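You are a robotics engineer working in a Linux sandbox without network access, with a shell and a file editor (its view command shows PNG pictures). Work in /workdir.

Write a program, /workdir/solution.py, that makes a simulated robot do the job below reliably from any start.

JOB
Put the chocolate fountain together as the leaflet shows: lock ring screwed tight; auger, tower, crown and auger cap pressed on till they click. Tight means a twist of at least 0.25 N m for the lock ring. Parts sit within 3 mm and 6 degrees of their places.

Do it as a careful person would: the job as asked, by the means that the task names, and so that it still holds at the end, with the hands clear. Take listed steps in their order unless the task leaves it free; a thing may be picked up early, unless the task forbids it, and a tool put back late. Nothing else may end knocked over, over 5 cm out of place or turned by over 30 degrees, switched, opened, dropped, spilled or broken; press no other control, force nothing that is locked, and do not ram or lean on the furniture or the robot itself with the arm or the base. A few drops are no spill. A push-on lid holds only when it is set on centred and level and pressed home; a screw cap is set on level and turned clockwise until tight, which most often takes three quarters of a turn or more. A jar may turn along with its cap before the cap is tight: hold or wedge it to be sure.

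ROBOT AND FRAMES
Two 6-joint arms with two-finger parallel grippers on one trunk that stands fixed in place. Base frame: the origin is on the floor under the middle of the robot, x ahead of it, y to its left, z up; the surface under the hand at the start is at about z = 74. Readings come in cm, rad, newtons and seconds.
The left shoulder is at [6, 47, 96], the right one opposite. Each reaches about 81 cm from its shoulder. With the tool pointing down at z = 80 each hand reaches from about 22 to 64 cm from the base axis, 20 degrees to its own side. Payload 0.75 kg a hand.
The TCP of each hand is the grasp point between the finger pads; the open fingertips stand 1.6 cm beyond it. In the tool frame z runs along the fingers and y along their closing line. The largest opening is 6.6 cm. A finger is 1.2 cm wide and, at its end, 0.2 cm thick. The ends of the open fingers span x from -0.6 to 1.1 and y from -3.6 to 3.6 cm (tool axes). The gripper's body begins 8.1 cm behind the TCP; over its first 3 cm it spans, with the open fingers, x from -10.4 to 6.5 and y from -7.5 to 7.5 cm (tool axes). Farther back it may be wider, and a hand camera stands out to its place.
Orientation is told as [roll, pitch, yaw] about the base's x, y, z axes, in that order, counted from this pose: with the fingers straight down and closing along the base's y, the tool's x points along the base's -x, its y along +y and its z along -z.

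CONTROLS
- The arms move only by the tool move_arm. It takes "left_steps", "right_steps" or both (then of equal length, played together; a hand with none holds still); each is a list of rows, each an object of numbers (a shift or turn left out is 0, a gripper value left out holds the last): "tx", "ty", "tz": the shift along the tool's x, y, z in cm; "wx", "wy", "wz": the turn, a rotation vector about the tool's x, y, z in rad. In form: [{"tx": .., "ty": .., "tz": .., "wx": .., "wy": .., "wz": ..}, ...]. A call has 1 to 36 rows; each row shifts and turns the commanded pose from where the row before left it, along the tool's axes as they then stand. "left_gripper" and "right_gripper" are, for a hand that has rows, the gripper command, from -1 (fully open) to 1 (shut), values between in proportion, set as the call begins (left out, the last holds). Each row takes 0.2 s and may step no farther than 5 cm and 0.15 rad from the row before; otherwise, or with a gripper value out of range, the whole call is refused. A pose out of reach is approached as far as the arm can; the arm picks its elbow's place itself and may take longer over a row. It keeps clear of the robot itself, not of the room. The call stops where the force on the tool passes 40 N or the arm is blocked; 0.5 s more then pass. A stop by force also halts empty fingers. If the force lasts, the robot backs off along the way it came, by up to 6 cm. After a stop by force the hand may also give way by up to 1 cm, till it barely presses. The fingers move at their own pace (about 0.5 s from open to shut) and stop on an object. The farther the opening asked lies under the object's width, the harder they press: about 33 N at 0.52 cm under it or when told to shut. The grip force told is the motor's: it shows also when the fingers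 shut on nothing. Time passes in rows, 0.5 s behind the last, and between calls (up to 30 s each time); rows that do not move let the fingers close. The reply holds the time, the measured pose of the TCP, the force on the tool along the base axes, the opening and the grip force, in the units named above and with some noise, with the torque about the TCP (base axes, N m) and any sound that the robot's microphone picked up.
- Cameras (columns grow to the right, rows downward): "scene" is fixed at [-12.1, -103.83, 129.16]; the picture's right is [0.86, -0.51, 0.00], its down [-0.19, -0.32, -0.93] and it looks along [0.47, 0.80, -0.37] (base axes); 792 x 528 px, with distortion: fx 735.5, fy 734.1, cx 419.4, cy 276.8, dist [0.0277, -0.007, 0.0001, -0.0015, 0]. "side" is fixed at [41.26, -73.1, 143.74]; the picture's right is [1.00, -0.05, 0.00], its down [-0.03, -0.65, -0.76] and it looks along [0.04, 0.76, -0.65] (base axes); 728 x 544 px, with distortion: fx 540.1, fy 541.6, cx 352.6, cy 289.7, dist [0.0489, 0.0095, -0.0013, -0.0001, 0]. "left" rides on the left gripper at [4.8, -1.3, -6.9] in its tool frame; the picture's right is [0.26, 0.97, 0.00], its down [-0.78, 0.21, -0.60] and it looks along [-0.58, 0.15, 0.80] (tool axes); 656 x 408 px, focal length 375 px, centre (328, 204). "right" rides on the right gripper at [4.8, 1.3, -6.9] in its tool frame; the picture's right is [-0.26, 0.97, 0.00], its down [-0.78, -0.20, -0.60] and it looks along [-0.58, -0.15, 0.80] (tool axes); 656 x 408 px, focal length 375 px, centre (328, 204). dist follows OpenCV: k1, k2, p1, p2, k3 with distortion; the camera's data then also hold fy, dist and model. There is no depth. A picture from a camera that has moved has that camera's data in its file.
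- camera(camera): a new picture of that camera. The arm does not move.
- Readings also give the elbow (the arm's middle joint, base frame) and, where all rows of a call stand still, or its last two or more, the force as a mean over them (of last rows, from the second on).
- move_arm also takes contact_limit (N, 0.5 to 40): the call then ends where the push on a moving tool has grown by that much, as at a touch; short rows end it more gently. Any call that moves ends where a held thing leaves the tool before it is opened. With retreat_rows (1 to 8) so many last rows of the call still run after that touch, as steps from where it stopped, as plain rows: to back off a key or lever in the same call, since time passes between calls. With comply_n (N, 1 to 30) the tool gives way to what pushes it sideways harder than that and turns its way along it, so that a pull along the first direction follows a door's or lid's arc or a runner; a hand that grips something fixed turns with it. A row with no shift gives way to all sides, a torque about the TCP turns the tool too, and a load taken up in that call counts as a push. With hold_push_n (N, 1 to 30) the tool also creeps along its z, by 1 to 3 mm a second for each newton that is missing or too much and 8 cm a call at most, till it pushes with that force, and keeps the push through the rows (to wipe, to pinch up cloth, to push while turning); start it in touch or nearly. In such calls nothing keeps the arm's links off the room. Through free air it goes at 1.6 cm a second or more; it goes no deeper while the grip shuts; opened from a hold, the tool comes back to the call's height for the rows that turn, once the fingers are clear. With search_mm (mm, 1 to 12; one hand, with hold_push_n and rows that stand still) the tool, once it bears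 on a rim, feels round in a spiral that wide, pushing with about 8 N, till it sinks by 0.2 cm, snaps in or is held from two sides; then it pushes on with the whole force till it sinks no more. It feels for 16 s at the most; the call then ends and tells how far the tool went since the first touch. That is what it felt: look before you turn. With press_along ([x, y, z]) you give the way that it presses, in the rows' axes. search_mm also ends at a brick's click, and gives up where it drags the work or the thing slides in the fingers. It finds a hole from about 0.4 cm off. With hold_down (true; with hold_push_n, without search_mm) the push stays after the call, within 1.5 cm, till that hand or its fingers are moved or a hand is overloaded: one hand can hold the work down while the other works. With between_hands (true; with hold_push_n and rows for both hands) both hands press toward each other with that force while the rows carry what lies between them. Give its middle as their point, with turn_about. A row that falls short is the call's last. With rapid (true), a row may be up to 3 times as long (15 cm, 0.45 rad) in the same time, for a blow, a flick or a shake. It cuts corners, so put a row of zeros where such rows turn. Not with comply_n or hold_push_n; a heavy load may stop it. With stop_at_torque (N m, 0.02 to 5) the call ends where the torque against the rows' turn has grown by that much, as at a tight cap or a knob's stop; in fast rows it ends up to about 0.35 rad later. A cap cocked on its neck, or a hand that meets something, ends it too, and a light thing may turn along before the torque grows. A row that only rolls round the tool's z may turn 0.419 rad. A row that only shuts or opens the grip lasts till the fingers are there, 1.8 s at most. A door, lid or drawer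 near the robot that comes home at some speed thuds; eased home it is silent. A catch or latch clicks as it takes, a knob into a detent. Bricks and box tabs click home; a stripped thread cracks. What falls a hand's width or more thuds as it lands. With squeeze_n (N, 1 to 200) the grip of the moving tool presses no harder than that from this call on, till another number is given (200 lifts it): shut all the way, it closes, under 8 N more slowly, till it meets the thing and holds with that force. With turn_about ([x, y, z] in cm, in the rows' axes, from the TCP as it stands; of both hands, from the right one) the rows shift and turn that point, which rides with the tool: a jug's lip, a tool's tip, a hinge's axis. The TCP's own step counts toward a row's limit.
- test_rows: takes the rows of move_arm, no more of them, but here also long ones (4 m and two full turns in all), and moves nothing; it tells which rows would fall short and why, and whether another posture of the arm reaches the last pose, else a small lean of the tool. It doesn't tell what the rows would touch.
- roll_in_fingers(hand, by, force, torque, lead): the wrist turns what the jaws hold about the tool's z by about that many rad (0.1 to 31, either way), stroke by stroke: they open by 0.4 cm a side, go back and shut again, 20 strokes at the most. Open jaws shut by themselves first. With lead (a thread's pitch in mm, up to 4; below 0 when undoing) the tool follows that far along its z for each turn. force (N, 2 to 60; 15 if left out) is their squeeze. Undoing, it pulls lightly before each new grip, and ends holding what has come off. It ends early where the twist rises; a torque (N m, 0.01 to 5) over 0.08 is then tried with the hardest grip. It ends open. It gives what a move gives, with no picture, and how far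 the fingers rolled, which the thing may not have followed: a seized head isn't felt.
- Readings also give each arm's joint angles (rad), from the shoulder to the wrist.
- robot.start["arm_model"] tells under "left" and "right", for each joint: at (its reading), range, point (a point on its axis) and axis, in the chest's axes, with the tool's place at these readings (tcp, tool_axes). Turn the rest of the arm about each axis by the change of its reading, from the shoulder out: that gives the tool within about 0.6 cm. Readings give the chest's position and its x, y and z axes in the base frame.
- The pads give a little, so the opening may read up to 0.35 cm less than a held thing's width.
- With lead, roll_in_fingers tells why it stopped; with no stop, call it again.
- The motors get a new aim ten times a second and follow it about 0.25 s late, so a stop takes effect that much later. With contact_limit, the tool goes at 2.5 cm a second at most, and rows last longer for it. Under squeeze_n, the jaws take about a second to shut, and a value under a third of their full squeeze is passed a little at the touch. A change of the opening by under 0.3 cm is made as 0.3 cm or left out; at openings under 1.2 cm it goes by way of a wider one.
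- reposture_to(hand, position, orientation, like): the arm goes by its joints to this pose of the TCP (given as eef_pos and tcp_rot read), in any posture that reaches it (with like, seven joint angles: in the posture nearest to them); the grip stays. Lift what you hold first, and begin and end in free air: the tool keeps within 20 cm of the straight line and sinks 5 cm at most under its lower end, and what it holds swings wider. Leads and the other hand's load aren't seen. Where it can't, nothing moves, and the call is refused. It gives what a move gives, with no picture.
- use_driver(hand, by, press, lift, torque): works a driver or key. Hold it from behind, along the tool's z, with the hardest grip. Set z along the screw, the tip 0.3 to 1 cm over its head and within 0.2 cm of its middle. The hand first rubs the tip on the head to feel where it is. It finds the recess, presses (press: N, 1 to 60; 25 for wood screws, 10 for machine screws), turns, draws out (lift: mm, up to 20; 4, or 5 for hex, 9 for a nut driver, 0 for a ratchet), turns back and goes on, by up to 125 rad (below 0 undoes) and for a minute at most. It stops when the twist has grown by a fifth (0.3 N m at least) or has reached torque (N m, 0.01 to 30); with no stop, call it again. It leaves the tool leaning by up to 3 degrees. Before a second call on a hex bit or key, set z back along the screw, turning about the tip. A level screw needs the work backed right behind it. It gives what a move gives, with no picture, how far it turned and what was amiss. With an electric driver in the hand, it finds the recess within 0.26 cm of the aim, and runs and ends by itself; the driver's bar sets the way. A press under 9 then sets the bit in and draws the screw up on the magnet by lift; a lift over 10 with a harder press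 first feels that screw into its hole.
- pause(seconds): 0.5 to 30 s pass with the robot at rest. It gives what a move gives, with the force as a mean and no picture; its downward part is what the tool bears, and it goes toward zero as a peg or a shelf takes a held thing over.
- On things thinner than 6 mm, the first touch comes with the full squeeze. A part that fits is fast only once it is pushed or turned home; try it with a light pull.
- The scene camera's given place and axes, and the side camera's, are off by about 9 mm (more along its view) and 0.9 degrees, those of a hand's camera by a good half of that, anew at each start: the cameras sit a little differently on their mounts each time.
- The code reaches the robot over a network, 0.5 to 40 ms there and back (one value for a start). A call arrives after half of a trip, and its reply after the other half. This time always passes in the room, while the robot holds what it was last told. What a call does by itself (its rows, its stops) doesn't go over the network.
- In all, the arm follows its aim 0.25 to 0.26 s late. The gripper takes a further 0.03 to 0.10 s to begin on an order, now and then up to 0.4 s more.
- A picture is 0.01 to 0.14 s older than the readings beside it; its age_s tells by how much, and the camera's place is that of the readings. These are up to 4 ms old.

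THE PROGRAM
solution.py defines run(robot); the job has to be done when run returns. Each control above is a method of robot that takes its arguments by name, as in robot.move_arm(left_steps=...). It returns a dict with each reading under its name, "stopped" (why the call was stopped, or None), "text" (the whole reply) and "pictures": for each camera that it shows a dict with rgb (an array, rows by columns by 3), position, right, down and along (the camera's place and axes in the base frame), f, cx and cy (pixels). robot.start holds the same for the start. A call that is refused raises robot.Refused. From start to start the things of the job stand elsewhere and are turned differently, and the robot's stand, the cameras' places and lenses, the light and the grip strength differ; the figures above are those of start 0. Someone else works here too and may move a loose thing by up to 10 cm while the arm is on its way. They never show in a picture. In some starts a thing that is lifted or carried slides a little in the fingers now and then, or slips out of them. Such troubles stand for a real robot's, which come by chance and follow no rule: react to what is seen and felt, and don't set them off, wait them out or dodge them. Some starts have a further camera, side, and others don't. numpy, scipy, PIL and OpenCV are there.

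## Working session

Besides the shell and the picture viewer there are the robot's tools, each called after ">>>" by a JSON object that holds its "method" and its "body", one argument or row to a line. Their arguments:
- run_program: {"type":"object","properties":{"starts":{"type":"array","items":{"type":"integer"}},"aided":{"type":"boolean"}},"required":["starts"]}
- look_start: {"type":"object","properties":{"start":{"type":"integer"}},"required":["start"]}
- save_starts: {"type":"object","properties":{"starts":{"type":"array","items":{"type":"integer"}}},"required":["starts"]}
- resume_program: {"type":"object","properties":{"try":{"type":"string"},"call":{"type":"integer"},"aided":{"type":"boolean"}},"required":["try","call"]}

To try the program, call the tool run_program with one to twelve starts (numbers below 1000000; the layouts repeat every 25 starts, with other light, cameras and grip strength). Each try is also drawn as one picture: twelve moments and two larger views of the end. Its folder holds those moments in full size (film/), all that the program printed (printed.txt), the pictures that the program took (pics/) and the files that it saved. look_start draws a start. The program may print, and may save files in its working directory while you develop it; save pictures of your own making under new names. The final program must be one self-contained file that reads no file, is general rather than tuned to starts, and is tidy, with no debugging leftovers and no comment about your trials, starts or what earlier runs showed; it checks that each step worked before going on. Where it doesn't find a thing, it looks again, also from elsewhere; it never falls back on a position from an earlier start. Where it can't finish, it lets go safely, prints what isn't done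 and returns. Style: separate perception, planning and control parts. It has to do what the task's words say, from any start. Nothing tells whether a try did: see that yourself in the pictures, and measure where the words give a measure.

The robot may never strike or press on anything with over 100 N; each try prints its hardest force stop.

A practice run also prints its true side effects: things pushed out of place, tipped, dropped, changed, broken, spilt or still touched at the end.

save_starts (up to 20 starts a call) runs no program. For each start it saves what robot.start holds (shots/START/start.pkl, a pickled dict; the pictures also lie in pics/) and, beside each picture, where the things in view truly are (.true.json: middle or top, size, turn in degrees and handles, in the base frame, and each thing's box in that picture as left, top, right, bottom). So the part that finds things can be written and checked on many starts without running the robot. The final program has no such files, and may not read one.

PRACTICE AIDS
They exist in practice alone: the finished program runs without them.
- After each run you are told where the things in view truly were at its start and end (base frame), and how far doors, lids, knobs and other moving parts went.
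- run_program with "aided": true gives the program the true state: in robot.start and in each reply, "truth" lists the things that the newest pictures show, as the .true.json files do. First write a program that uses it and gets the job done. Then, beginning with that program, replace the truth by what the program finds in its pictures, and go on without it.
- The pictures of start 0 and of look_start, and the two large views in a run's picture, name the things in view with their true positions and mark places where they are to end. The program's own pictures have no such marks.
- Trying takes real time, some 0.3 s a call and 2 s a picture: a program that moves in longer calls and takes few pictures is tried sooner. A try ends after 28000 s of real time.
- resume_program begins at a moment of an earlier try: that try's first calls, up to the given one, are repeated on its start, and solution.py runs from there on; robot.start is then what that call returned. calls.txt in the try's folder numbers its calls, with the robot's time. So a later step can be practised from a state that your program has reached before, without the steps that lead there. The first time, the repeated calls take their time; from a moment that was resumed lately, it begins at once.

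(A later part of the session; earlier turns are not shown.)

>>> {"method": "run_program", "body": {
  "starts": [65,66,67,68,69,70,71,72,73,74,108,111]
}}

```text
start 65: the program ran to its end; ended at 702 s after 725 calls; force stops 0; side effects: none; picture: runs/054_start65/film.png
truly, at the start (base frame, cm): fountain base middle [54.2, -1.8, 79.0], turned -93.0 degrees; fountain basin middle [44.9, 21.0, 76.0], turned 73.0 degrees; sealing ring middle [34.7, 2.1, 74.4], turned -30.0 degrees; large tier middle [34.7, -15.6, 75.8], turned -74.0 degrees; medium tier middle [66.8, -27.2, 75.5], turned 39.0 degrees; small tier middle [32.5, -31.3, 75.3], turned -80.0 degrees; lock ring middle [55.3, 43.3, 74.7], turned 117.0 degrees; auger middle [47.1, 40.8, 82.8], turned 83.0 degrees; fountain tower middle [49.5, -36.2, 76.2], turned 1.0 degrees; fountain crown middle [50.8, -16.1, 75.3], turned 80.0 degrees; auger cap middle [35.3, 40.6, 74.9], turned -73.0 degrees; auger block middle [47.1, 40.8, 74.9], turned -97.0 degrees
truly, at the end (base frame, cm): fountain base middle [53.9, -1.8, 79.0], turned -94.0 degrees; fountain basin middle [53.8, -1.8, 82.2], turned 54.0 degrees; sealing ring middle [53.8, -1.8, 81.0], turned -48.0 degrees; large tier middle [53.8, -1.8, 86.5], turned -106.0 degrees; medium tier middle [53.8, -1.8, 90.2], turned 66.0 degrees; small tier middle [53.9, -1.8, 93.7], turned 54.0 degrees; lock ring middle [53.9, -1.8, 82.1], turned -178.0 degrees; auger middle [53.9, -1.8, 90.9], turned 52.0 degrees; fountain tower middle [53.9, -1.8, 89.6], turned -136.0 degrees; fountain crown middle [53.9, -1.8, 96.7], turned 93.0 degrees; auger cap middle [53.9, -1.8, 99.1], turned 136.0 degrees; basket slat middle [43.5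, -45.7, 76.4], turned 0.0 degrees; basket slat middle [43.5, -48.9, 76.4], turned 0.0 degrees; basket slat middle [43.5, -52.1, 76.4], turned 0.0 degrees; auger block middle [47.0, 40.8, 74.9], turned -97.0 degrees; slat block middle [43.5, -50.5, 74.9], turned -90.0 degrees
The fountain is put together.

start 66: the program ran to its end; ended at 652 s after 659 calls; force stops 0; side effects: none; picture: runs/054_start66/film.png
truly, at the start (base frame, cm): fountain base middle [50.8, 8.5, 79.0], turned 7.0 degrees; fountain basin middle [37.0, 31.1, 76.0], turned 80.0 degrees; sealing ring middle [51.9, 33.0, 74.4], turned -147.0 degrees; large tier middle [34.0, -16.0, 75.8], turned 99.0 degrees; medium tier middle [51.0, -9.3, 75.5], turned 9.0 degrees; small tier middle [38.1, -36.2, 75.3], turned -11.0 degrees; lock ring middle [56.8, 41.7, 74.7], turned -162.0 degrees; auger middle [47.7, 46.2, 82.8], turned 78.0 degrees; fountain tower middle [48.7, -30.6, 76.2], turned 89.0 degrees; fountain crown middle [35.9, -1.8, 75.3], turned 67.0 degrees; auger cap middle [32.4, 12.8, 74.9], turned -1.0 degrees; auger block middle [47.7, 46.2, 74.9], turned -102.0 degrees; fountain leaflet middle [71.7, -0.8, 87.3], turned -93.0 degrees
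truly, at the end (base frame, cm): fountain base middle [50.9, 8.7, 79.0], turned 10.0 degrees; fountain basin middle [50.9, 8.7, 82.2], turned 66.0 degrees; sealing ring middle [50.9, 8.7, 81.0], turned 175.0 degrees; large tier middle [50.9, 8.8, 86.5], turned 47.0 degrees; medium tier middle [50.9, 8.8, 90.2], turned 15.0 degrees; small tier middle [50.9, 8.8, 93.7], turned 145.0 degrees; lock ring middle [50.9, 8.7, 82.1], turned 63.0 degrees; auger middle [50.9, 8.7, 90.9], turned 37.0 degrees; fountain tower middle [50.9, 8.7, 89.6], turned -128.0 degrees; fountain crown middle [50.9, 8.7, 96.7], turned 86.0 degrees; auger cap middle [50.9, 8.7, 99.1], turned 33.0 degrees; basket slat middle [43.5, -45.7, 76.4], turned 0.0 degrees; basket slat middle [43.5, -48.9, 76.4], turned 0.0 degrees; basket slat middle [43.5, -52.1, 76.4], turned 0.0 degrees; slat block middle [43.5, -50.5, 74.9], turned -90.0 degrees; basket slat middle [43.5, -55.3, 76.4], turned 0.0 degrees
large tier: the large tier is not where it should be
The fountain is put together.

start 67: the program ran to its end; ended at 692 s after 678 calls; force stops 0; side effects: none; picture: runs/054_start67/film.png
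truly, at the start (base frame, cm): fountain base middle [34.1, 8.0, 79.0], turned -10.0 degrees; fountain basin middle [36.8, 40.5, 76.0], turned -176.0 degrees; sealing ring middle [57.1, 30.1, 74.4], turned 104.0 degrees; large tier middle [39.1, -13.0, 75.8], turned 99.0 degrees; medium tier middle [52.7, 6.7, 75.5], turned 103.0 degrees; small tier middle [34.9, -29.1, 75.3], turned -113.0 degrees; lock ring middle [34.4, 24.3, 74.7], turned -76.0 degrees; auger middle [60.1, 43.4, 82.8], turned 54.0 degrees; fountain tower middle [52.1, -29.0, 76.2], turned -23.0 degrees; fountain crown middle [52.4, -14.3, 75.3], turned -93.0 degrees; auger cap middle [49.2, 43.8, 74.9], turned 102.0 degrees; auger block middle [60.1, 43.4, 74.9], turned -126.0 degrees; basket slat middle [43.5, -40.7, 76.4], turned 0.0 degrees
truly, at the end (base frame, cm): fountain base middle [31.9, 10.0, 79.0], turned -35.0 degrees; fountain basin middle [32.0, 10.0, 82.2], turned 134.0 degrees; sealing ring middle [31.9, 9.9, 81.0], turned 39.0 degrees; large tier middle [31.9, 10.0, 86.5], turned 121.0 degrees; medium tier middle [31.9, 10.0, 90.2], turned 138.0 degrees; small tier middle [31.9, 10.0, 93.7], turned -87.0 degrees; lock ring middle [31.9, 10.0, 82.1], turned -115.0 degrees; auger middle [31.9, 10.0, 90.9], turned 12.0 degrees; fountain tower middle [31.9, 10.0, 89.6], turned -141.0 degrees; fountain crown middle [31.9, 10.0, 96.7], turned -62.0 degrees; auger cap middle [31.9, 10.0, 99.1], turned 58.0 degrees; basket slat middle [43.5, -40.7, 76.4], turned 0.0 degrees; basket slat middle [43.5, -43.9, 76.4], turned 0.0 degrees; basket slat middle [43.5, -47.1, 76.4], turned 0.0 degrees; basket slat middle [43.5, -50.3, 76.4], turned 0.0 degrees; slat block middle [43.5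, -45.5, 74.9], turned -90.0 degrees
basin: the left hand has lost its load
tower: the right hand has lost its load
The fountain is put together.

start 68: the program ran to its end; ended at 775 s after 760 calls; force stops 0; side effects: none; picture: runs/054_start68/film.png
truly, at the start (base frame, cm): fountain base middle [53.0, 9.7, 79.0], turned 29.0 degrees; fountain basin middle [41.3, 38.0, 76.0], turned -93.0 degrees; sealing ring middle [59.2, 24.5, 74.4], turned 93.0 degrees; large tier middle [42.0, -13.4, 75.8], turned 108.0 degrees; medium tier middle [62.6, -7.4, 75.5], turned 90.0 degrees; small tier middle [35.3, -29.3, 75.3], turned 167.0 degrees; lock ring middle [36.2, 8.4, 74.7], turned -67.0 degrees; auger middle [60.0, 49.1, 82.8], turned 101.0 degrees; fountain tower middle [64.7, -23.1, 76.2], turned 87.0 degrees; fountain crown middle [56.9, -18.7, 75.3], turned -1.0 degrees; auger cap middle [47.5, 50.4, 74.9], turned -109.0 degrees; basket slat middle [48.5, -40.7, 76.4], turned 0.0 degrees
truly, at the end (base frame, cm): fountain base middle [53.0, 9.7, 79.0], turned 29.0 degrees; fountain basin middle [53.0, 9.8, 82.2], turned -109.0 degrees; sealing ring middle [52.9, 9.7, 81.0], turned 119.0 degrees; large tier middle [53.0, 9.6, 86.5], turned 129.0 degrees; medium tier middle [53.0, 9.7, 90.2], turned 154.0 degrees; small tier middle [53.0, 9.6, 93.7], turned 85.0 degrees; lock ring middle [53.0, 9.7, 82.1], turned -91.0 degrees; auger middle [53.0, 9.7, 90.9], turned 61.0 degrees; fountain tower middle [53.0, 9.7, 89.6], turned -106.0 degrees; fountain crown middle [53.0, 9.7, 96.7], turned 40.0 degrees; auger cap middle [53.0, 9.7, 99.1], turned -160.0 degrees; basket slat middle [48.5, -40.7, 76.4], turned 0.0 degrees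; basket slat middle [48.5, -43.9, 76.4], turned 0.0 degrees; basket slat middle [48.5, -47.1, 76.4], turned 0.0 degrees; basket slat middle [48.5, -50.3, 76.4], turned 0.0 degrees; slat block middle [48.5, -45.5, 74.9], turned -90.0 degrees
medium tier: the medium tier needs another grip to reach its seat
small tier: the small tier needs another grip to reach its seat
crown: the crown needs another grip to reach its seat
The fountain is put together.

start 69: the program ran to its end; ended at 751 s after 747 calls; force stops 0; side effects: none; picture: runs/054_start69/film.png
truly, at the start (base frame, cm): fountain base middle [53.8, 7.2, 79.0], turned 103.0 degrees; fountain basin middle [36.5, 44.7, 76.0], turned 104.0 degrees; sealing ring middle [51.6, 24.9, 74.4], turned -144.0 degrees; large tier middle [35.2, -4.9, 75.8], turned 95.0 degrees; medium tier middle [50.3, -15.9, 75.5], turned -76.0 degrees; small tier middle [35.9, -21.2, 75.3], turned 157.0 degrees; lock ring middle [36.0, 9.2, 74.7], turned -71.0 degrees; auger middle [54.0, 41.4, 82.8], turned 104.0 degrees; fountain tower middle [69.7, -19.8, 76.2], turned -25.0 degrees; fountain crown middle [41.4, -36.9, 75.3], turned 178.0 degrees; auger cap middle [28.9, 17.1, 74.9], turned -71.0 degrees; auger block middle [54.0, 41.4, 74.9], turned -76.0 degrees; basket slat middle [43.5, -45.7, 76.4], turned 0.0 degrees
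truly, at the end (base frame, cm): fountain base middle [53.6, 7.2, 79.0], turned 106.0 degrees; fountain basin middle [53.6, 7.3, 82.2], turned 74.0 degrees; sealing ring middle [53.6, 7.2, 81.0], turned -148.0 degrees; large tier middle [53.6, 7.2, 86.5], turned 128.0 degrees; medium tier middle [53.6, 7.3, 90.2], turned -73.0 degrees; small tier middle [53.5, 7.3, 93.7], turned 70.0 degrees; lock ring middle [53.6, 7.2, 82.1], turned -70.0 degrees; auger middle [53.6, 7.2, 90.9], turned 65.0 degrees; fountain tower middle [53.6, 7.2, 89.6], turned -148.0 degrees; fountain crown middle [53.6, 7.2, 96.7], turned -122.0 degrees; auger cap middle [53.6, 7.2, 99.1], turned 38.0 degrees; basket slat middle [43.5, -45.7, 76.4], turned 0.0 degrees; basket slat middle [43.5, -48.9, 76.4], turned 0.0 degrees; basket slat middle [43.5, -52.1, 76.4], turned 0.0 degrees; slat block middle [43.5, -50.5, 74.9], turned -90.0 degrees; basket slat middle [43.5, -55.3, 76.4], turned 0.0 degrees
tower: the tower needs another grip to reach its seat
tower: the crown is not where it was
small tier: the small tier needs another grip to reach its seat
The fountain is put together.

start 70: the program ran to its end; ended at 694 s after 689 calls; force stops 0; side effects: none; picture: runs/054_start70/film.png
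truly, at the start (base frame, cm): fountain base middle [48.8, 12.1, 79.0], turned -83.0 degrees; fountain basin middle [38.9, 32.4, 76.0], turned 89.0 degrees; sealing ring middle [66.3, 36.2, 74.4], turned -19.0 degrees; large tier middle [36.0, -6.6, 75.8], turned 100.0 degrees; medium tier middle [54.4, -5.7, 75.5], turned -11.0 degrees; small tier middle [30.5, -22.7, 75.3], turned 4.0 degrees; lock ring middle [46.0, 52.4, 74.7], turned 155.0 degrees; auger middle [58.7, 44.6, 82.8], turned 107.0 degrees; fountain tower middle [49.8, -23.6, 76.2], turned 79.0 degrees; fountain crown middle [33.4, 7.1, 75.3], turned -62.0 degrees; auger cap middle [28.4, 45.4, 74.9], turned -1.0 degrees; basket slat middle [43.5, -50.3, 76.4], turned 0.0 degrees; basket slat middle [43.5, -47.1, 76.4], turned 0.0 degrees; basket slat middle [43.5, -43.9, 76.4], turned 0.0 degrees; slat block middle [43.5, -45.5, 74.9], turned -90.0 degrees; basket slat middle [43.5, -40.7, 76.4], turned 0.0 degrees
truly, at the end (base frame, cm): fountain base middle [48.5, 11.9, 79.0], turned -85.0 degrees; fountain basin middle [48.5, 11.8, 82.2], turned -159.0 degrees; sealing ring middle [48.5, 11.8, 81.0], turned 125.0 degrees; large tier middle [48.5, 11.9, 86.5], turned 62.0 degrees; medium tier middle [48.5, 11.9, 90.2], turned 8.0 degrees; small tier middle [48.5, 11.9, 93.7], turned 131.0 degrees; lock ring middle [48.5, 11.9, 82.1], turned 93.0 degrees; auger middle [48.5, 11.9, 90.9], turned 71.0 degrees; fountain tower middle [48.5, 11.9, 89.6], turned -126.0 degrees; fountain crown middle [48.5, 11.9, 96.7], turned -83.0 degrees; auger cap middle [48.5, 11.9, 99.1], turned -54.0 degrees; basket slat middle [43.5, -40.7, 76.4], turned 0.0 degrees; basket slat middle [43.5, -43.9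, 76.4], turned 0.0 degrees; basket slat middle [43.5, -47.1, 76.4], turned 0.0 degrees; basket slat middle [43.5, -50.3, 76.4], turned 0.0 degrees; slat block middle [43.5, -45.5, 74.9], turned -90.0 degrees
medium tier: the right hand has lost its load
small tier: the small tier needs another grip to reach its seat
The fountain is put together.

start 71: the program ran to its end; ended at 675 s after 719 calls; force stops 0; side effects: none; picture: runs/054_start71/film.png
truly, at the start (base frame, cm): fountain base middle [52.9, 1.1, 79.0], turned -4.0 degrees; fountain basin middle [39.6, 24.7, 76.0], turned -24.0 degrees; sealing ring middle [56.6, 17.7, 74.4], turned -39.0 degrees; large tier middle [35.2, -7.6, 75.8], turned 88.0 degrees; medium tier middle [63.5, -35.5, 75.5], turned -107.0 degrees; small tier middle [38.4, -35.1, 75.3], turned 125.0 degrees; lock ring middle [69.3, 36.3, 74.7], turned -98.0 degrees; auger middle [51.6, 42.7, 82.8], turned 73.0 degrees; fountain tower middle [52.4, -23.7, 76.2], turned -6.0 degrees; fountain crown middle [30.7, -22.5, 75.3], turned -14.0 degrees; auger cap middle [44.0, 42.8, 74.9], turned -67.0 degrees; auger block middle [51.6, 42.7, 74.9], turned -107.0 degrees; basket slat middle [43.5, -45.7, 76.4], turned 0.0 degrees; fountain leaflet middle [75.3, 4.2, 87.3], turned -89.0 degrees
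truly, at the end (base frame, cm): fountain base middle [52.9, 1.0, 79.0], turned -4.0 degrees; fountain basin middle [52.9, 1.1, 82.2], turned -31.0 degrees; sealing ring middle [52.9, 1.0, 81.0], turned -34.0 degrees; large tier middle [53.0, 1.0, 86.5], turned 117.0 degrees; medium tier middle [52.9, 1.1, 90.2], turned -65.0 degrees; small tier middle [52.9, 1.0, 93.7], turned 153.0 degrees; lock ring middle [52.9, 1.0, 82.1], turned -136.0 degrees; auger middle [52.9, 1.0, 90.9], turned 31.0 degrees; fountain tower middle [52.9, 1.0, 89.6], turned -127.0 degrees; fountain crown middle [52.9, 1.0, 96.7], turned -60.0 degrees; auger cap middle [52.9, 1.0, 99.1], turned -112.0 degrees; basket slat middle [43.5, -45.7, 76.4], turned 0.0 degrees; basket slat middle [43.5, -48.9, 76.4], turned 0.0 degrees; basket slat middle [43.5, -52.1, 76.4], turned 0.0 degrees; slat block middle [43.5, -50.5, 74.9], turned -90.0 degrees; basket slat middle [43.5, -55.3, 76.4], turned 0.0 degrees
The fountain is put together.

start 72: the program ran to its end; ended at 726 s after 691 calls; force stops 0; side effects: none; picture: runs/054_start72/film.png
truly, at the start (base frame, cm): fountain base middle [38.6, 6.8, 79.0], turned -109.0 degrees; fountain basin middle [36.5, 30.2, 76.0], turned 88.0 degrees; sealing ring middle [53.3, 21.4, 74.4], turned 145.0 degrees; large tier middle [35.1, -16.2, 75.8], turned 12.0 degrees; medium tier middle [54.8, -14.6, 75.5], turned 95.0 degrees; small tier middle [44.4, -31.3, 75.3], turned -115.0 degrees; lock ring middle [33.6, 49.9, 74.7], turned -14.0 degrees; auger middle [50.4, 39.7, 82.8], turned 82.0 degrees; fountain tower middle [70.3, -22.8, 76.2], turned 12.0 degrees; fountain crown middle [53.1, 5.7, 75.3], turned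 93.0 degrees; auger cap middle [53.4, 30.7, 74.9], turned -37.0 degrees; auger block middle [50.4, 39.7, 74.9], turned -98.0 degrees
truly, at the end (base frame, cm): fountain base middle [38.3, 6.8, 79.0], turned -112.0 degrees; fountain basin middle [38.4, 6.8, 82.2], turned 58.0 degrees; sealing ring middle [38.3, 6.8, 81.0], turned 122.0 degrees; large tier middle [38.3, 6.8, 86.5], turned -5.0 degrees; medium tier middle [38.3, 6.8, 90.2], turned 124.0 degrees; small tier middle [38.3, 6.8, 93.7], turned -68.0 degrees; lock ring middle [38.3, 6.8, 82.1], turned -84.0 degrees; auger middle [38.3, 6.8, 90.9], turned 35.0 degrees; fountain tower middle [38.3, 6.8, 89.6], turned -109.0 degrees; fountain crown middle [38.3, 6.8, 96.7], turned 121.0 degrees; auger cap middle [38.3, 6.8, 99.1], turned -95.0 degrees; basket slat middle [43.5, -45.7, 76.4], turned 0.0 degrees; basket slat middle [43.5, -48.9, 76.4], turned 0.0 degrees; basket slat middle [43.5, -52.1, 76.4], turned 0.0 degrees; slat block middle [43.5, -50.5, 74.9], turned -90.0 degrees; basket slat middle [43.5, -55.3, 76.4], turned 0.0 degrees
tower: the tower needs another grip to reach its seat
The fountain is put together.

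start 73: the program ran to its end; ended at 704 s after 691 calls; force stops 0; side effects: none; picture: runs/054_start73/film.png
truly, at the start (base frame, cm): fountain base middle [46.9, 8.7, 79.0], turned -78.0 degrees; fountain basin middle [37.1, 33.9, 76.0], turned 173.0 degrees; sealing ring middle [32.4, 15.1, 74.4], turned 120.0 degrees; large tier middle [35.2, -17.3, 75.8], turned 75.0 degrees; medium tier middle [58.7, -13.0, 75.5], turned 17.0 degrees; small tier middle [35.9, -34.1, 75.3], turned -149.0 degrees; lock ring middle [52.5, 29.6, 74.7], turned 31.0 degrees; auger middle [54.5, 42.7, 82.8], turned 107.0 degrees; fountain tower middle [61.8, -29.3, 76.2], turned 37.0 degrees; fountain crown middle [46.8, -32.5, 75.3], turned -132.0 degrees; auger cap middle [54.5, 52.6, 74.9], turned -160.0 degrees; auger block middle [54.5, 42.7, 74.9], turned -73.0 degrees; basket slat middle [43.5, -45.7, 76.4], turned 0.0 degrees
truly, at the end (base frame, cm): fountain base middle [46.9, 9.1, 79.0], turned -76.0 degrees; fountain basin middle [47.0, 9.1, 82.2], turned 162.0 degrees; sealing ring middle [46.8, 9.1, 81.0], turned 153.0 degrees; large tier middle [46.9, 9.2, 86.5], turned 54.0 degrees; medium tier middle [46.9, 9.2, 90.2], turned 40.0 degrees; small tier middle [46.9, 9.2, 93.7], turned -4.0 degrees; lock ring middle [46.9, 9.1, 82.1], turned 8.0 degrees; auger middle [46.9, 9.1, 90.9], turned 63.0 degrees; fountain tower middle [46.9, 9.1, 89.6], turned -118.0 degrees; fountain crown middle [46.9, 9.1, 96.7], turned -91.0 degrees; auger cap middle [46.9, 9.1, 99.1], turned 152.0 degrees; basket slat middle [43.5, -45.7, 76.4], turned 0.0 degrees; basket slat middle [43.5, -48.9, 76.4], turned 0.0 degrees; basket slat middle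 [43.5, -52.1, 76.4], turned 0.0 degrees; slat block middle [43.5, -50.5, 74.9], turned -90.0 degrees; basket slat middle [43.5, -55.3, 76.4], turned 0.0 degrees
sealing ring: the fingers have missed the sealing ring
tower: the tower is not home
The fountain is put together.

start 74: the program ran to its end; ended at 658 s after 651 calls; force stops 0; side effects: none; picture: runs/054_start74/film.png
truly, at the start (base frame, cm): fountain base middle [35.2, 13.0, 79.0], turned 179.0 degrees; fountain basin middle [46.6, 33.9, 76.0], turned 92.0 degrees; sealing ring middle [61.2, 35.3, 74.4], turned 17.0 degrees; large tier middle [36.3, -5.8, 75.8], turned 107.0 degrees; medium tier middle [53.1, -5.7, 75.5], turned -97.0 degrees; small tier middle [35.8, -25.3, 75.3], turned 9.0 degrees; lock ring middle [48.5, 16.3, 74.7], turned 170.0 degrees; auger middle [47.3, 55.2, 82.8], turned 60.0 degrees; fountain tower middle [53.3, -22.5, 76.2], turned 64.0 degrees; fountain crown middle [55.5, 7.4, 75.3], turned -88.0 degrees; auger cap middle [66.5, 51.8, 74.9], turned 117.0 degrees; basket slat middle [43.5, -35.7, 76.4], turned 0.0 degrees; basket slat middle [43.5, -38.9, 76.4], turned 0.0 degrees; slat block middle [43.5, -40.5, 74.9], turned -90.0 degrees
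truly, at the end (base frame, cm): fountain base middle [35.2, 13.0, 79.0], turned -179.0 degrees; fountain basin middle [35.2, 13.1, 82.2], turned 66.0 degrees; sealing ring middle [35.2, 13.0, 81.0], turned -9.0 degrees; large tier middle [35.1, 13.1, 86.5], turned 111.0 degrees; medium tier middle [35.2, 13.1, 90.2], turned -76.0 degrees; small tier middle [35.2, 13.1, 93.7], turned 149.0 degrees; lock ring middle [35.2, 13.0, 82.1], turned -109.0 degrees; auger middle [35.2, 13.0, 90.9], turned -1.0 degrees; fountain tower middle [35.2, 13.0, 89.6], turned -107.0 degrees; fountain crown middle [35.2, 13.0, 96.7], turned -91.0 degrees; auger cap middle [35.2, 13.0, 99.1], turned 70.0 degrees; basket slat middle [43.5, -38.9, 76.4], turned 0.0 degrees; basket slat middle [43.5, -42.1, 76.4], turned 0.0 degrees; basket slat middle [43.5, -35.7, 76.4], turned 0.0 degrees; basket slat middle [43.5, -45.3, 76.4], turned 0.0 degrees; slat block middle [43.5, -40.5, 74.9], turned -90.0 degrees
small tier: the small tier is not where it was
The fountain is put together.

start 108: the program ran to its end; ended at 669 s after 681 calls; force stops 0; side effects: none; picture: runs/054_start108/film.png
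truly, at the start (base frame, cm): fountain base middle [52.5, 6.1, 79.0], turned 165.0 degrees; fountain basin middle [35.7, 43.6, 76.0], turned 105.0 degrees; sealing ring middle [32.7, 0.5, 74.4], turned 149.0 degrees; large tier middle [36.9, -13.6, 75.8], turned 177.0 degrees; medium tier middle [54.4, -13.8, 75.5], turned 35.0 degrees; small tier middle [32.8, -30.7, 75.3], turned -126.0 degrees; lock ring middle [38.0, 9.9, 74.7], turned 28.0 degrees; auger middle [51.0, 40.6, 82.8], turned 88.0 degrees; fountain tower middle [65.4, -32.3, 76.2], turned -47.0 degrees; fountain crown middle [49.3, -27.0, 75.3], turned -135.0 degrees; auger cap middle [55.8, 26.1, 74.9], turned -54.0 degrees; auger block middle [51.0, 40.6, 74.9], turned -92.0 degrees
truly, at the end (base frame, cm): fountain base middle [52.1, 6.0, 79.0], turned 162.0 degrees; fountain basin middle [52.1, 6.1, 82.2], turned 61.0 degrees; sealing ring middle [52.1, 6.0, 81.0], turned 168.0 degrees; large tier middle [52.1, 6.1, 86.5], turned 165.0 degrees; medium tier middle [52.2, 6.0, 90.2], turned 56.0 degrees; small tier middle [52.1, 6.0, 93.7], turned 14.0 degrees; lock ring middle [52.1, 6.0, 82.1], turned 24.0 degrees; auger middle [52.1, 6.0, 90.9], turned 62.0 degrees; fountain tower middle [52.1, 6.0, 89.6], turned -133.0 degrees; fountain crown middle [52.1, 6.0, 96.7], turned -117.0 degrees; auger cap middle [52.1, 6.0, 99.1], turned -67.0 degrees; basket slat middle [43.5, -45.7, 76.4], turned 0.0 degrees; basket slat middle [43.5, -48.9, 76.4], turned 0.0 degrees; basket slat middle [43.5, -52.1, 76.4], turned 0.0 degrees; slat block middle [43.5, -50.5, 74.9], turned -90.0 degrees; basket slat middle [43.5, -55.3, 76.4], turned 0.0 degrees
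The fountain is put together.

start 111: the program ran to its end; ended at 761 s after 770 calls; force stops 0; side effects: none; picture: runs/054_start111/film.png
truly, at the start (base frame, cm): fountain base middle [53.0, 0.8, 79.0], turned 2.0 degrees; fountain basin middle [36.6, 33.7, 76.0], turned -174.0 degrees; sealing ring middle [32.3, 14.4, 74.4], turned 178.0 degrees; large tier middle [34.7, 1.6, 75.8], turned 82.0 degrees; medium tier middle [50.6, -16.2, 75.5], turned -70.0 degrees; small tier middle [42.7, -34.5, 75.3], turned 161.0 degrees; lock ring middle [51.2, 26.1, 74.7], turned -26.0 degrees; auger middle [53.2, 34.3, 82.8], turned 86.0 degrees; fountain tower middle [36.0, -20.9, 76.2], turned -112.0 degrees; fountain crown middle [59.0, -31.8, 75.3], turned 166.0 degrees; auger cap middle [53.9, 12.0, 74.9], turned -154.0 degrees
truly, at the end (base frame, cm): fountain base middle [52.9, 0.8, 79.0], turned 3.0 degrees; fountain basin middle [52.9, 0.8, 82.2], turned 166.0 degrees; sealing ring middle [52.9, 0.8, 81.0], turned -142.0 degrees; large tier middle [53.0, 0.9, 86.5], turned 36.0 degrees; medium tier middle [52.9, 0.8, 90.2], turned -56.0 degrees; small tier middle [53.0, 0.9, 93.7], turned -149.0 degrees; lock ring middle [52.9, 0.8, 82.1], turned -107.0 degrees; auger middle [52.9, 0.8, 90.9], turned 57.0 degrees; fountain tower middle [52.9, 0.8, 89.6], turned -131.0 degrees; fountain crown middle [52.9, 0.8, 96.7], turned -151.0 degrees; auger cap middle [52.9, 0.8, 99.1], turned -110.0 degrees; basket slat middle [43.5, -45.7, 76.4], turned 0.0 degrees; basket slat middle [43.5, -48.9, 76.4], turned 0.0 degrees; basket slat middle [43.5, -52.1, 76.4], turned 0.0 degrees; slat block middle [43.5, -50.5, 74.9], turned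 -90.0 degrees; basket slat middle [43.5, -55.3, 76.4], turned 0.0 degrees
large tier: the large tier has slipped out of the fingers
large tier: the large tier has slipped out of the fingers
The fountain is put together.
```

```bash
cd /workdir; cmp solution.py dev/final_v10.py && echo same; wc solution.py; ls runs/054_start67; cat runs/054_start67/printed.txt
```

```text
same
  2383  14410 122733 solution.py
calls.txt
film
film.png
pics
printed.txt
solution.py
basin: the left hand has lost its load
tower: the right hand has lost its load
The fountain is put together.
```

View /workdir/runs/054_start67/film.png

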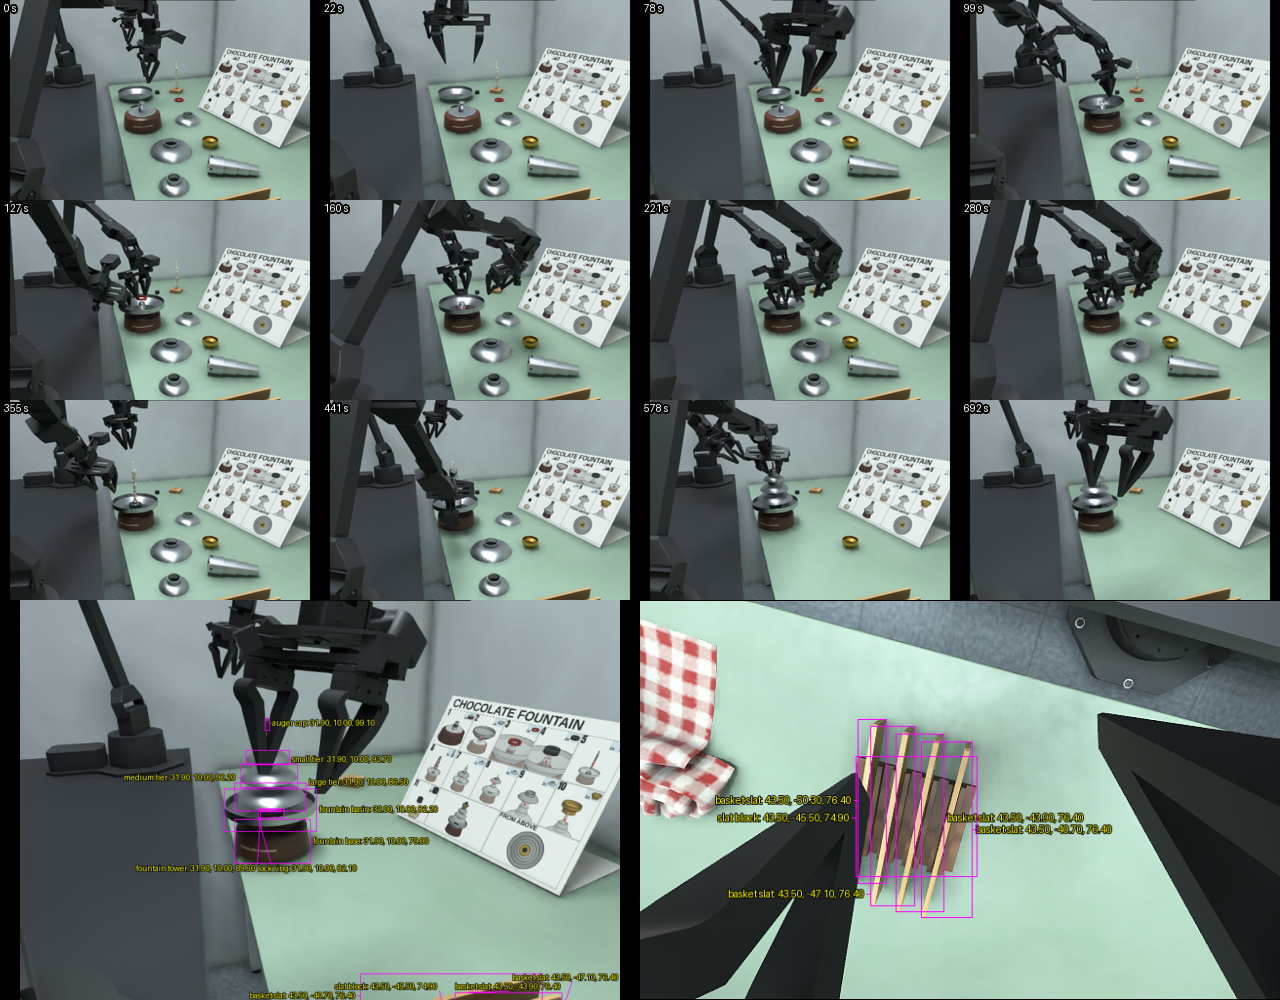

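```bash
cd /workdir; awk 'NR<=5' runs/054_start67/calls.txt; wc -l runs/054_start67/calls.txt; grep -n "" runs/054_start67/calls.txt | awk -F'[: ]+' '{print}' | sed -n '150,420p' | cut -c1-150
```

```text
1 1.3 s reposture_to
2 2.9 s reposture_to
3 3.8 s reposture_to
4 3.8 s camera
5 5.6 s reposture_to
676 runs/054_start67/calls.txt
150:150 155.8 s reposture_to
151:151 156.8 s reposture_to
152:152 157.8 s reposture_to
153:153 157.8 s camera
154:154 158.0 s camera
155:155 160.4 s reposture_to
156:156 160.4 s camera
157:157 160.6 s camera
158:158 161.6 s move_arm
159:159 161.6 s camera
160:160 161.8 s camera
161:161 164.2 s reposture_to
162:162 165.7 s reposture_to
163:163 168.3 s reposture_to
164:164 168.3 s camera
165:165 168.5 s camera
166:166 169.8 s move_arm
167:167 169.8 s camera
168:168 169.9 s camera
169:169 170.1 s camera
170:170 170.9 s move_arm
171:171 171.8 s move_arm
172:172 173.1 s move_arm
173:173 173.1 s camera
174:174 173.3 s camera
175:175 174.3 s move_arm
176:176 175.9 s move_arm
177:177 175.9 s camera
178:178 176.0 s camera
179:179 181.1 s reposture_to
180:180 182.4 s reposture_to
181:181 182.4 s camera
182:182 183.7 s move_arm
183:183 183.7 s camera
184:184 185.0 s move_arm
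185:185 185.0 s camera
186:186 186.8 s move_arm
187:187 189.0 s reposture_to
188:188 189.0 s camera
189:189 189.2 s camera
190:190 190.3 s move_arm
191:191 198.1 s move_arm
192:192 199.2 s move_arm
193:193 199.2 s camera
194:194 199.4 s camera
195:195 200.4 s move_arm
196:196 206.8 s move_arm
197:197 206.8 s camera
198:198 207.7 s move_arm
199:199 209.1 s move_arm
200:200 210.1 s move_arm
201:201 220.8 s move_arm
202:202 221.9 s move_arm
203:203 221.9 s camera
204:204 222.2 s camera
205:205 223.2 s move_arm
206:206 229.6 s move_arm
207:207 229.6 s camera
208:208 230.4 s move_arm
209:209 231.8 s move_arm
210:210 232.8 s move_arm
211:211 239.9 s move_arm
212:212 241.0 s move_arm
213:213 241.0 s camera
214:214 241.2 s camera
215:215 242.2 s move_arm
216:216 248.6 s move_arm
217:217 248.7 s camera
218:218 250.2 s move_arm
219:219 251.2 s move_arm
220:220 257.5 s move_arm
221:221 258.6 s move_arm
222:222 258.6 s camera
223:223 258.8 s camera
224:224 259.8 s move_arm
225:225 266.2 s move_arm
226:226 266.2 s camera
227:227 267.1 s move_arm
228:228 267.8 s move_arm
229:229 268.5 s move_arm
230:230 269.2 s move_arm
231:231 270.6 s move_arm
232:232 271.6 s move_arm
233:233 280.5 s move_arm
234:234 281.6 s move_arm
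235:235 281.6 s camera
236:236 281.8 s camera
237:237 282.8 s move_arm
238:238 289.2 s move_arm
239:239 289.2 s camera
240:240 290.0 s move_arm
241:241 290.7 s move_arm
242:242 292.1 s move_arm
243:243 293.1 s move_arm
244:244 299.2 s move_arm
245:245 300.4 s move_arm
246:246 300.4 s camera
247:247 300.6 s camera
248:248 301.6 s move_arm
249:249 302.4 s reposture_to
250:250 306.1 s move_arm
251:251 306.1 s camera
252:252 307.0 s move_arm
253:253 308.4 s move_arm
254:254 309.3 s move_arm
255:255 310.0 s move_arm
256:256 310.7 s move_arm
257:257 311.8 s move_arm
258:258 312.7 s move_arm
259:259 314.2 s move_arm
260:260 314.2 s camera
261:261 314.4 s camera
262:262 317.8 s reposture_to
263:263 318.7 s move_arm
264:264 320.5 s reposture_to
265:265 320.5 s camera
266:266 322.0 s move_arm
267:267 322.0 s camera
268:268 323.4 s move_arm
269:269 323.4 s camera
270:270 324.5 s move_arm
271:271 326.0 s move_arm
272:272 326.1 s camera
273:273 328.2 s reposture_to
274:274 329.5 s reposture_to
275:275 329.5 s camera
276:276 329.8 s camera
277:277 332.2 s reposture_to
278:278 332.2 s camera
279:279 332.5 s camera
280:280 333.7 s move_arm
281:281 333.7 s camera
282:282 334.0 s camera
283:283 336.5 s reposture_to
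284:284 337.6 s reposture_to
285:285 340.1 s reposture_to
286:286 340.1 s camera
287:287 340.4 s camera
288:288 341.4 s move_arm
289:289 341.4 s camera
290:290 341.6 s camera
291:291 341.9 s camera
292:292 342.9 s move_arm
293:293 343.6 s move_arm
294:294 344.3 s move_arm
295:295 345.0 s move_arm
296:296 346.3 s move_arm
297:297 346.3 s camera
298:298 346.6 s camera
299:299 348.1 s move_arm
300:300 349.4 s move_arm
301:301 350.8 s move_arm
302:302 351.9 s move_arm
303:303 351.9 s camera
304:304 352.1 s camera
305:305 353.4 s move_arm
306:306 355.1 s move_arm
307:307 355.1 s camera
308:308 355.3 s camera
309:309 359.6 s reposture_to
310:310 360.5 s move_arm
311:311 363.4 s reposture_to
312:312 364.6 s reposture_to
313:313 364.6 s camera
314:314 365.8 s move_arm
315:315 365.8 s camera
316:316 367.0 s move_arm
317:317 367.1 s camera
318:318 368.1 s move_arm
319:319 370.3 s move_arm
320:320 371.2 s move_arm
321:321 372.7 s move_arm
322:322 373.8 s move_arm
323:323 375.5 s move_arm
324:324 376.6 s reposture_to
325:325 377.8 s move_arm
326:326 379.4 s reposture_to
327:327 379.5 s camera
328:328 381.9 s reposture_to
329:329 381.9 s camera
330:330 384.9 s move_arm
331:331 387.5 s reposture_to
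332:332 387.5 s camera
333:333 388.8 s move_arm
334:334 388.8 s camera
335:335 390.0 s move_arm
336:336 390.0 s camera
337:337 391.6 s move_arm
338:338 393.1 s move_arm
339:339 393.1 s camera
340:340 396.8 s reposture_to
341:341 398.5 s reposture_to
342:342 398.5 s camera
343:343 398.9 s camera
344:344 399.8 s move_arm
345:345 401.5 s reposture_to
346:346 401.6 s camera
347:347 401.9 s camera
348:348 403.2 s move_arm
349:349 403.2 s camera
350:350 403.6 s camera
351:351 405.6 s reposture_to
352:352 407.8 s reposture_to
353:353 407.8 s camera
354:354 408.2 s camera
355:355 409.1 s move_arm
356:356 410.3 s move_arm
357:357 410.3 s camera
358:358 410.4 s camera
359:359 410.6 s camera
360:360 411.6 s move_arm
361:361 412.3 s move_arm
362:362 413.0 s move_arm
363:363 414.3 s move_arm
364:364 414.3 s camera
365:365 414.5 s camera
366:366 416.3 s reposture_to
367:367 416.3 s camera
368:368 416.5 s camera
369:369 418.0 s move_arm
370:370 418.0 s camera
371:371 419.2 s move_arm
372:372 419.2 s camera
373:373 420.5 s move_arm
374:374 420.5 s camera
375:375 421.7 s move_arm
376:376 421.7 s camera
377:377 423.0 s move_arm
378:378 423.0 s camera
379:379 424.0 s move_arm
380:380 424.0 s camera
381:381 424.1 s camera
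382:382 424.3 s camera
383:383 425.2 s move_arm
384:384 426.0 s move_arm
385:385 427.3 s move_arm
386:386 427.3 s camera
387:387 427.5 s camera
388:388 428.7 s move_arm
389:389 430.0 s move_arm
390:390 431.3 s move_arm
391:391 432.6 s move_arm
392:392 433.9 s move_arm
393:393 433.9 s camera
394:394 434.1 s camera
395:395 435.4 s move_arm
396:396 436.9 s move_arm
397:397 436.9 s camera
398:398 437.1 s camera
399:399 441.1 s reposture_to
400:400 441.8 s move_arm
401:401 442.9 s reposture_to
402:402 445.7 s reposture_to
403:403 445.7 s camera
404:404 446.9 s move_arm
405:405 446.9 s camera
406:406 448.1 s move_arm
407:407 448.1 s camera
408:408 449.0 s move_arm
409:409 449.7 s move_arm
410:410 451.1 s move_arm
411:411 452.6 s move_arm
412:412 452.6 s camera
413:413 454.8 s reposture_to
414:414 455.8 s reposture_to
415:415 455.8 s camera
416:416 455.9 s camera
417:417 458.3 s reposture_to
418:418 458.3 s camera
419:419 458.4 s camera
420:420 459.6 s move_arm
```

```bash
cd /workdir; ls src; wc -l src/*; grep -n "def \|^class " src/*job* src/*step* 2>/dev/null | head -120; ls runs/054_start67/pics | head -300 | tr '\n' ' '; ls runs/054_start67/film
```

```text
1_base.py
2_perception.py
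3_planning.py
4_control.py
5_job.py
   369 src/1_base.py
   805 src/2_perception.py
   424 src/3_planning.py
   220 src/4_control.py
   565 src/5_job.py
  2383 total
src/5_job.py:7:class Scout:
src/5_job.py:10:    def __init__(self, rig, planner):
src/5_job.py:14:    def feel(self):
src/5_job.py:22:    def look(self, hand, names=None):
src/5_job.py:26:    def room(self, hand, **options):
src/5_job.py:29:    def visit(self, hand, goal):
src/5_job.py:44:    def travel(self, hand, goal):
src/5_job.py:53:    def go_home(self, hand):
src/5_job.py:56:    def back_off(self, hand):
src/5_job.py:63:    def survey(self):
src/5_job.py:76:    def vantages(self, target, distance, elevations):
src/5_job.py:86:    def approach(self, hand, q):
src/5_job.py:93:    def round_about(self, name, distance, elevations, count):
src/5_job.py:98:    def outlooks(self, name):
src/5_job.py:110:    def search(self, view, name):
src/5_job.py:118:    def find(self, name):
src/5_job.py:128:    def confirm(self, name):
src/5_job.py:140:    def look_past(self, name):
src/5_job.py:147:    def watch(self, hand, target, names, postures, unlike):
src/5_job.py:149:        def sight(q):
src/5_job.py:161:class Job:
src/5_job.py:166:    def __init__(self, robot):
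src/5_job.py:174:    def arm(self):
src/5_job.py:180:    def level(self, name, host, height):
src/5_job.py:184:    def height(self, name, host):
src/5_job.py:187:    def centred(self, name, host="base"):
src/5_job.py:191:    def is_past(self, step, host, height):
src/5_job.py:196:    def is_seated(self, step):
src/5_job.py:201:    def is_fast(self, step):
src/5_job.py:204:    def check(self, step):
src/5_job.py:218:    def inspect(self, step):
src/5_job.py:224:    def watch(self, step, host, height, aside=0.0):
src/5_job.py:234:    def reach_for(self, step, grasps, short=0.0):
src/5_job.py:259:    def ways_to_take(self, step):
src/5_job.py:270:    def take(self, step, grasps):
src/5_job.py:282:    def lift(self, name):
src/5_job.py:295:    def let_go(self, name, parent):
src/5_job.py:301:    def put_down(self, step):
src/5_job.py:319:    def bring(self, step):
src/5_job.py:335:    def lower(self, step, host, height):
src/5_job.py:352:    def thread(self, step, host, height):
src/5_job.py:372:    def set_down(self, step):
src/5_job.py:386:    def press(self, step, point):
src/5_job.py:393:    def press_in_grip(self, step):
src/5_job.py:400:    def press_from_above(self, step):
src/5_job.py:410:    def stroke(self, step, home, room):
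src/5_job.py:424:    def regrip(self, name, room, stopped, share):
src/5_job.py:441:    def screw(self, step):
src/5_job.py:461:    def put_on(self, step):
src/5_job.py:481:    def locate(self, name):
src/5_job.py:488:    def make_ready(self, step):
src/5_job.py:496:    def mount(self, step):
src/5_job.py:517:    def free_hands(self, step):
src/5_job.py:532:    def withdraw(self, step):
src/5_job.py:536:    def accomplish(self, action, step, attempts):
src/5_job.py:552:    def run(self):
src/5_job.py:564:def run(robot):
000_left.json 000_left.png 000_right.json 000_right.png 000_scene.json 000_scene.png 000_side.json 000_side.png 004_left.json 004_left.png 007_left.json 007_left.png 009_left.json 009_left.png 011_left.json 011_left.png 013_left.json 013_left.png 016_left.json 016_left.png 018_left.json 018_left.png 020_left.json 020_left.png 022_right.json 022_right.png 025_right.json 025_right.png 027_right.json 027_right.png 029_right.json 029_right.png 031_right.json 031_right.png 034_right.json 034_right.png 036_right.json 036_right.png 038_right.json 038_right.png 043_left.json 043_left.png 045_left.json 045_left.png 048_left.json 048_left.png 056_left.json 056_left.png 059_left.json 059_left.png 063_left.json 063_left.png 065_left.json 065_left.png 067_left.json 067_left.png 071_left.json 071_left.png 074_left.json 074_left.png 075_right.json 075_right.png 078_left.json 078_left.png 079_right.json 079_right.png 081_left.json 081_left.png 082_right.json 082_right.png 084_left.json 084_left.png 085_right.json 085_right.png 089_left.json 089_left.png 090_left.json 090_left.png 091_right.json 091_right.png 095_left.json 095_left.png 096_right.json 096_right.png 099_left.json 099_left.png 100_right.json 100_right.png 103_left.json 103_left.png 104_right.json 104_right.png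 109_left.json 109_left.png 111_left.json 111_left.png 113_left.json 113_left.png 118_left.json 118_left.png 121_left.json 121_left.png 122_right.json 122_right.png 125_left.json 125_left.png 126_right.json 126_right.png 128_left.json 128_left.png 129_right.json 129_right.png 134_left.json 134_left.png 135_right.json 135_right.png 137_left.json 137_left.png 138_left.json 138_left.png 139_right.json 139_right.png 142_left.json 142_left.png 143_right.json 143_right.png 145_left.json 145_left.png 146_right.json 146_right.png 150_left.json 150_left.png 151_right.json 151_right.png 159_left.json 159_left.png 161_left.json 161_left.png 165_left.json 165_left.png 169_left.json 169_left.png 173_left.json 173_left.png 174_right.json 174_right.png 177_left.json 177_left.png 178_right.json 178_right.png 180_left.json 180_left.png 181_right.json 181_right.png 185_left.json 185_left.png 186_right.json 186_right.png 189_left.json 189_left.png 190_left.json 190_left.png 191_right.json 191_right.png 195_left.json 195_left.png 196_right.json 196_right.png 199_left.json 199_left.png 200_right.json 200_right.png 204_left.json 204_left.png 206_left.json 206_left.png 208_left.json 208_left.png 211_left.json 211_left.png 212_right.json 212_right.png 217_left.json 217_left.png 218_right.json 218_right.png 221_left.json 221_left.png 229_left.json 229_left.png 230_right.json 230_right.png 233_left.json 233_left.png 240_left.json 240_left.png 241_right.json 241_right.png 245_left.json 245_left.png 250_left.json 250_left.png 251_right.json 251_right.png 255_left.json 255_left.png 265_left.json 265_left.png 266_right.json 266_right.png 269_left.json 269_left.png 277_left.json 277_left.png 278_right.json 278_right.png 282_left.json 282_left.png 291_left.json 291_left.png 292_right.json 292_right.png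 297_left.json 297_left.png 299_left.json 299_left.png 301_left.json 301_left.png 304_left.json 304_left.png 307_left.json 307_left.png 308_right.json 308_right.png 310_left.json 310_left.png 311_right.json 311_right.png 313_left.json 313_left.png 314_right.json 314_right.png 319_left.json 319_left.png 320_right.json 320_right.png 322_left.json 322_left.png 323_left.json 323_left.png 324_right.json 324_right.png 330_left.json 330_left.png 331_right.json 331_right.png 336_left.json 336_left.png 337_right.json 337_right.png 341_left.json 341_left.png 342_right.json 342_right.png 347_right.json 347_right.png 349_right.json 349_right.png 351_right.json 351_right.png 362_right.json 362_right.png 364_right.json 364_right.png 367_right.json 367_right.png 369_right.json 369_right.png 371_right.json 371_right.png 374_right.json 374_right.png 378_right.json 378_right.png 379_left.json 379_left.png 382_right.json 382_right.png 383_left.json 383_left.png 385_right.json 385_right.png 386_left.json 386_left.png 389_right.json 389_right.png 390_left.json 390_left.png 393_right.json 393_right.png 00_0s.png
01_22s.png
02_78s.png
03_99s.png
04_127s.png
05_160s.png
06_221s.png
07_280s.png
08_355s.png
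09_441s.png
10_578s.png
11_692s.png
```

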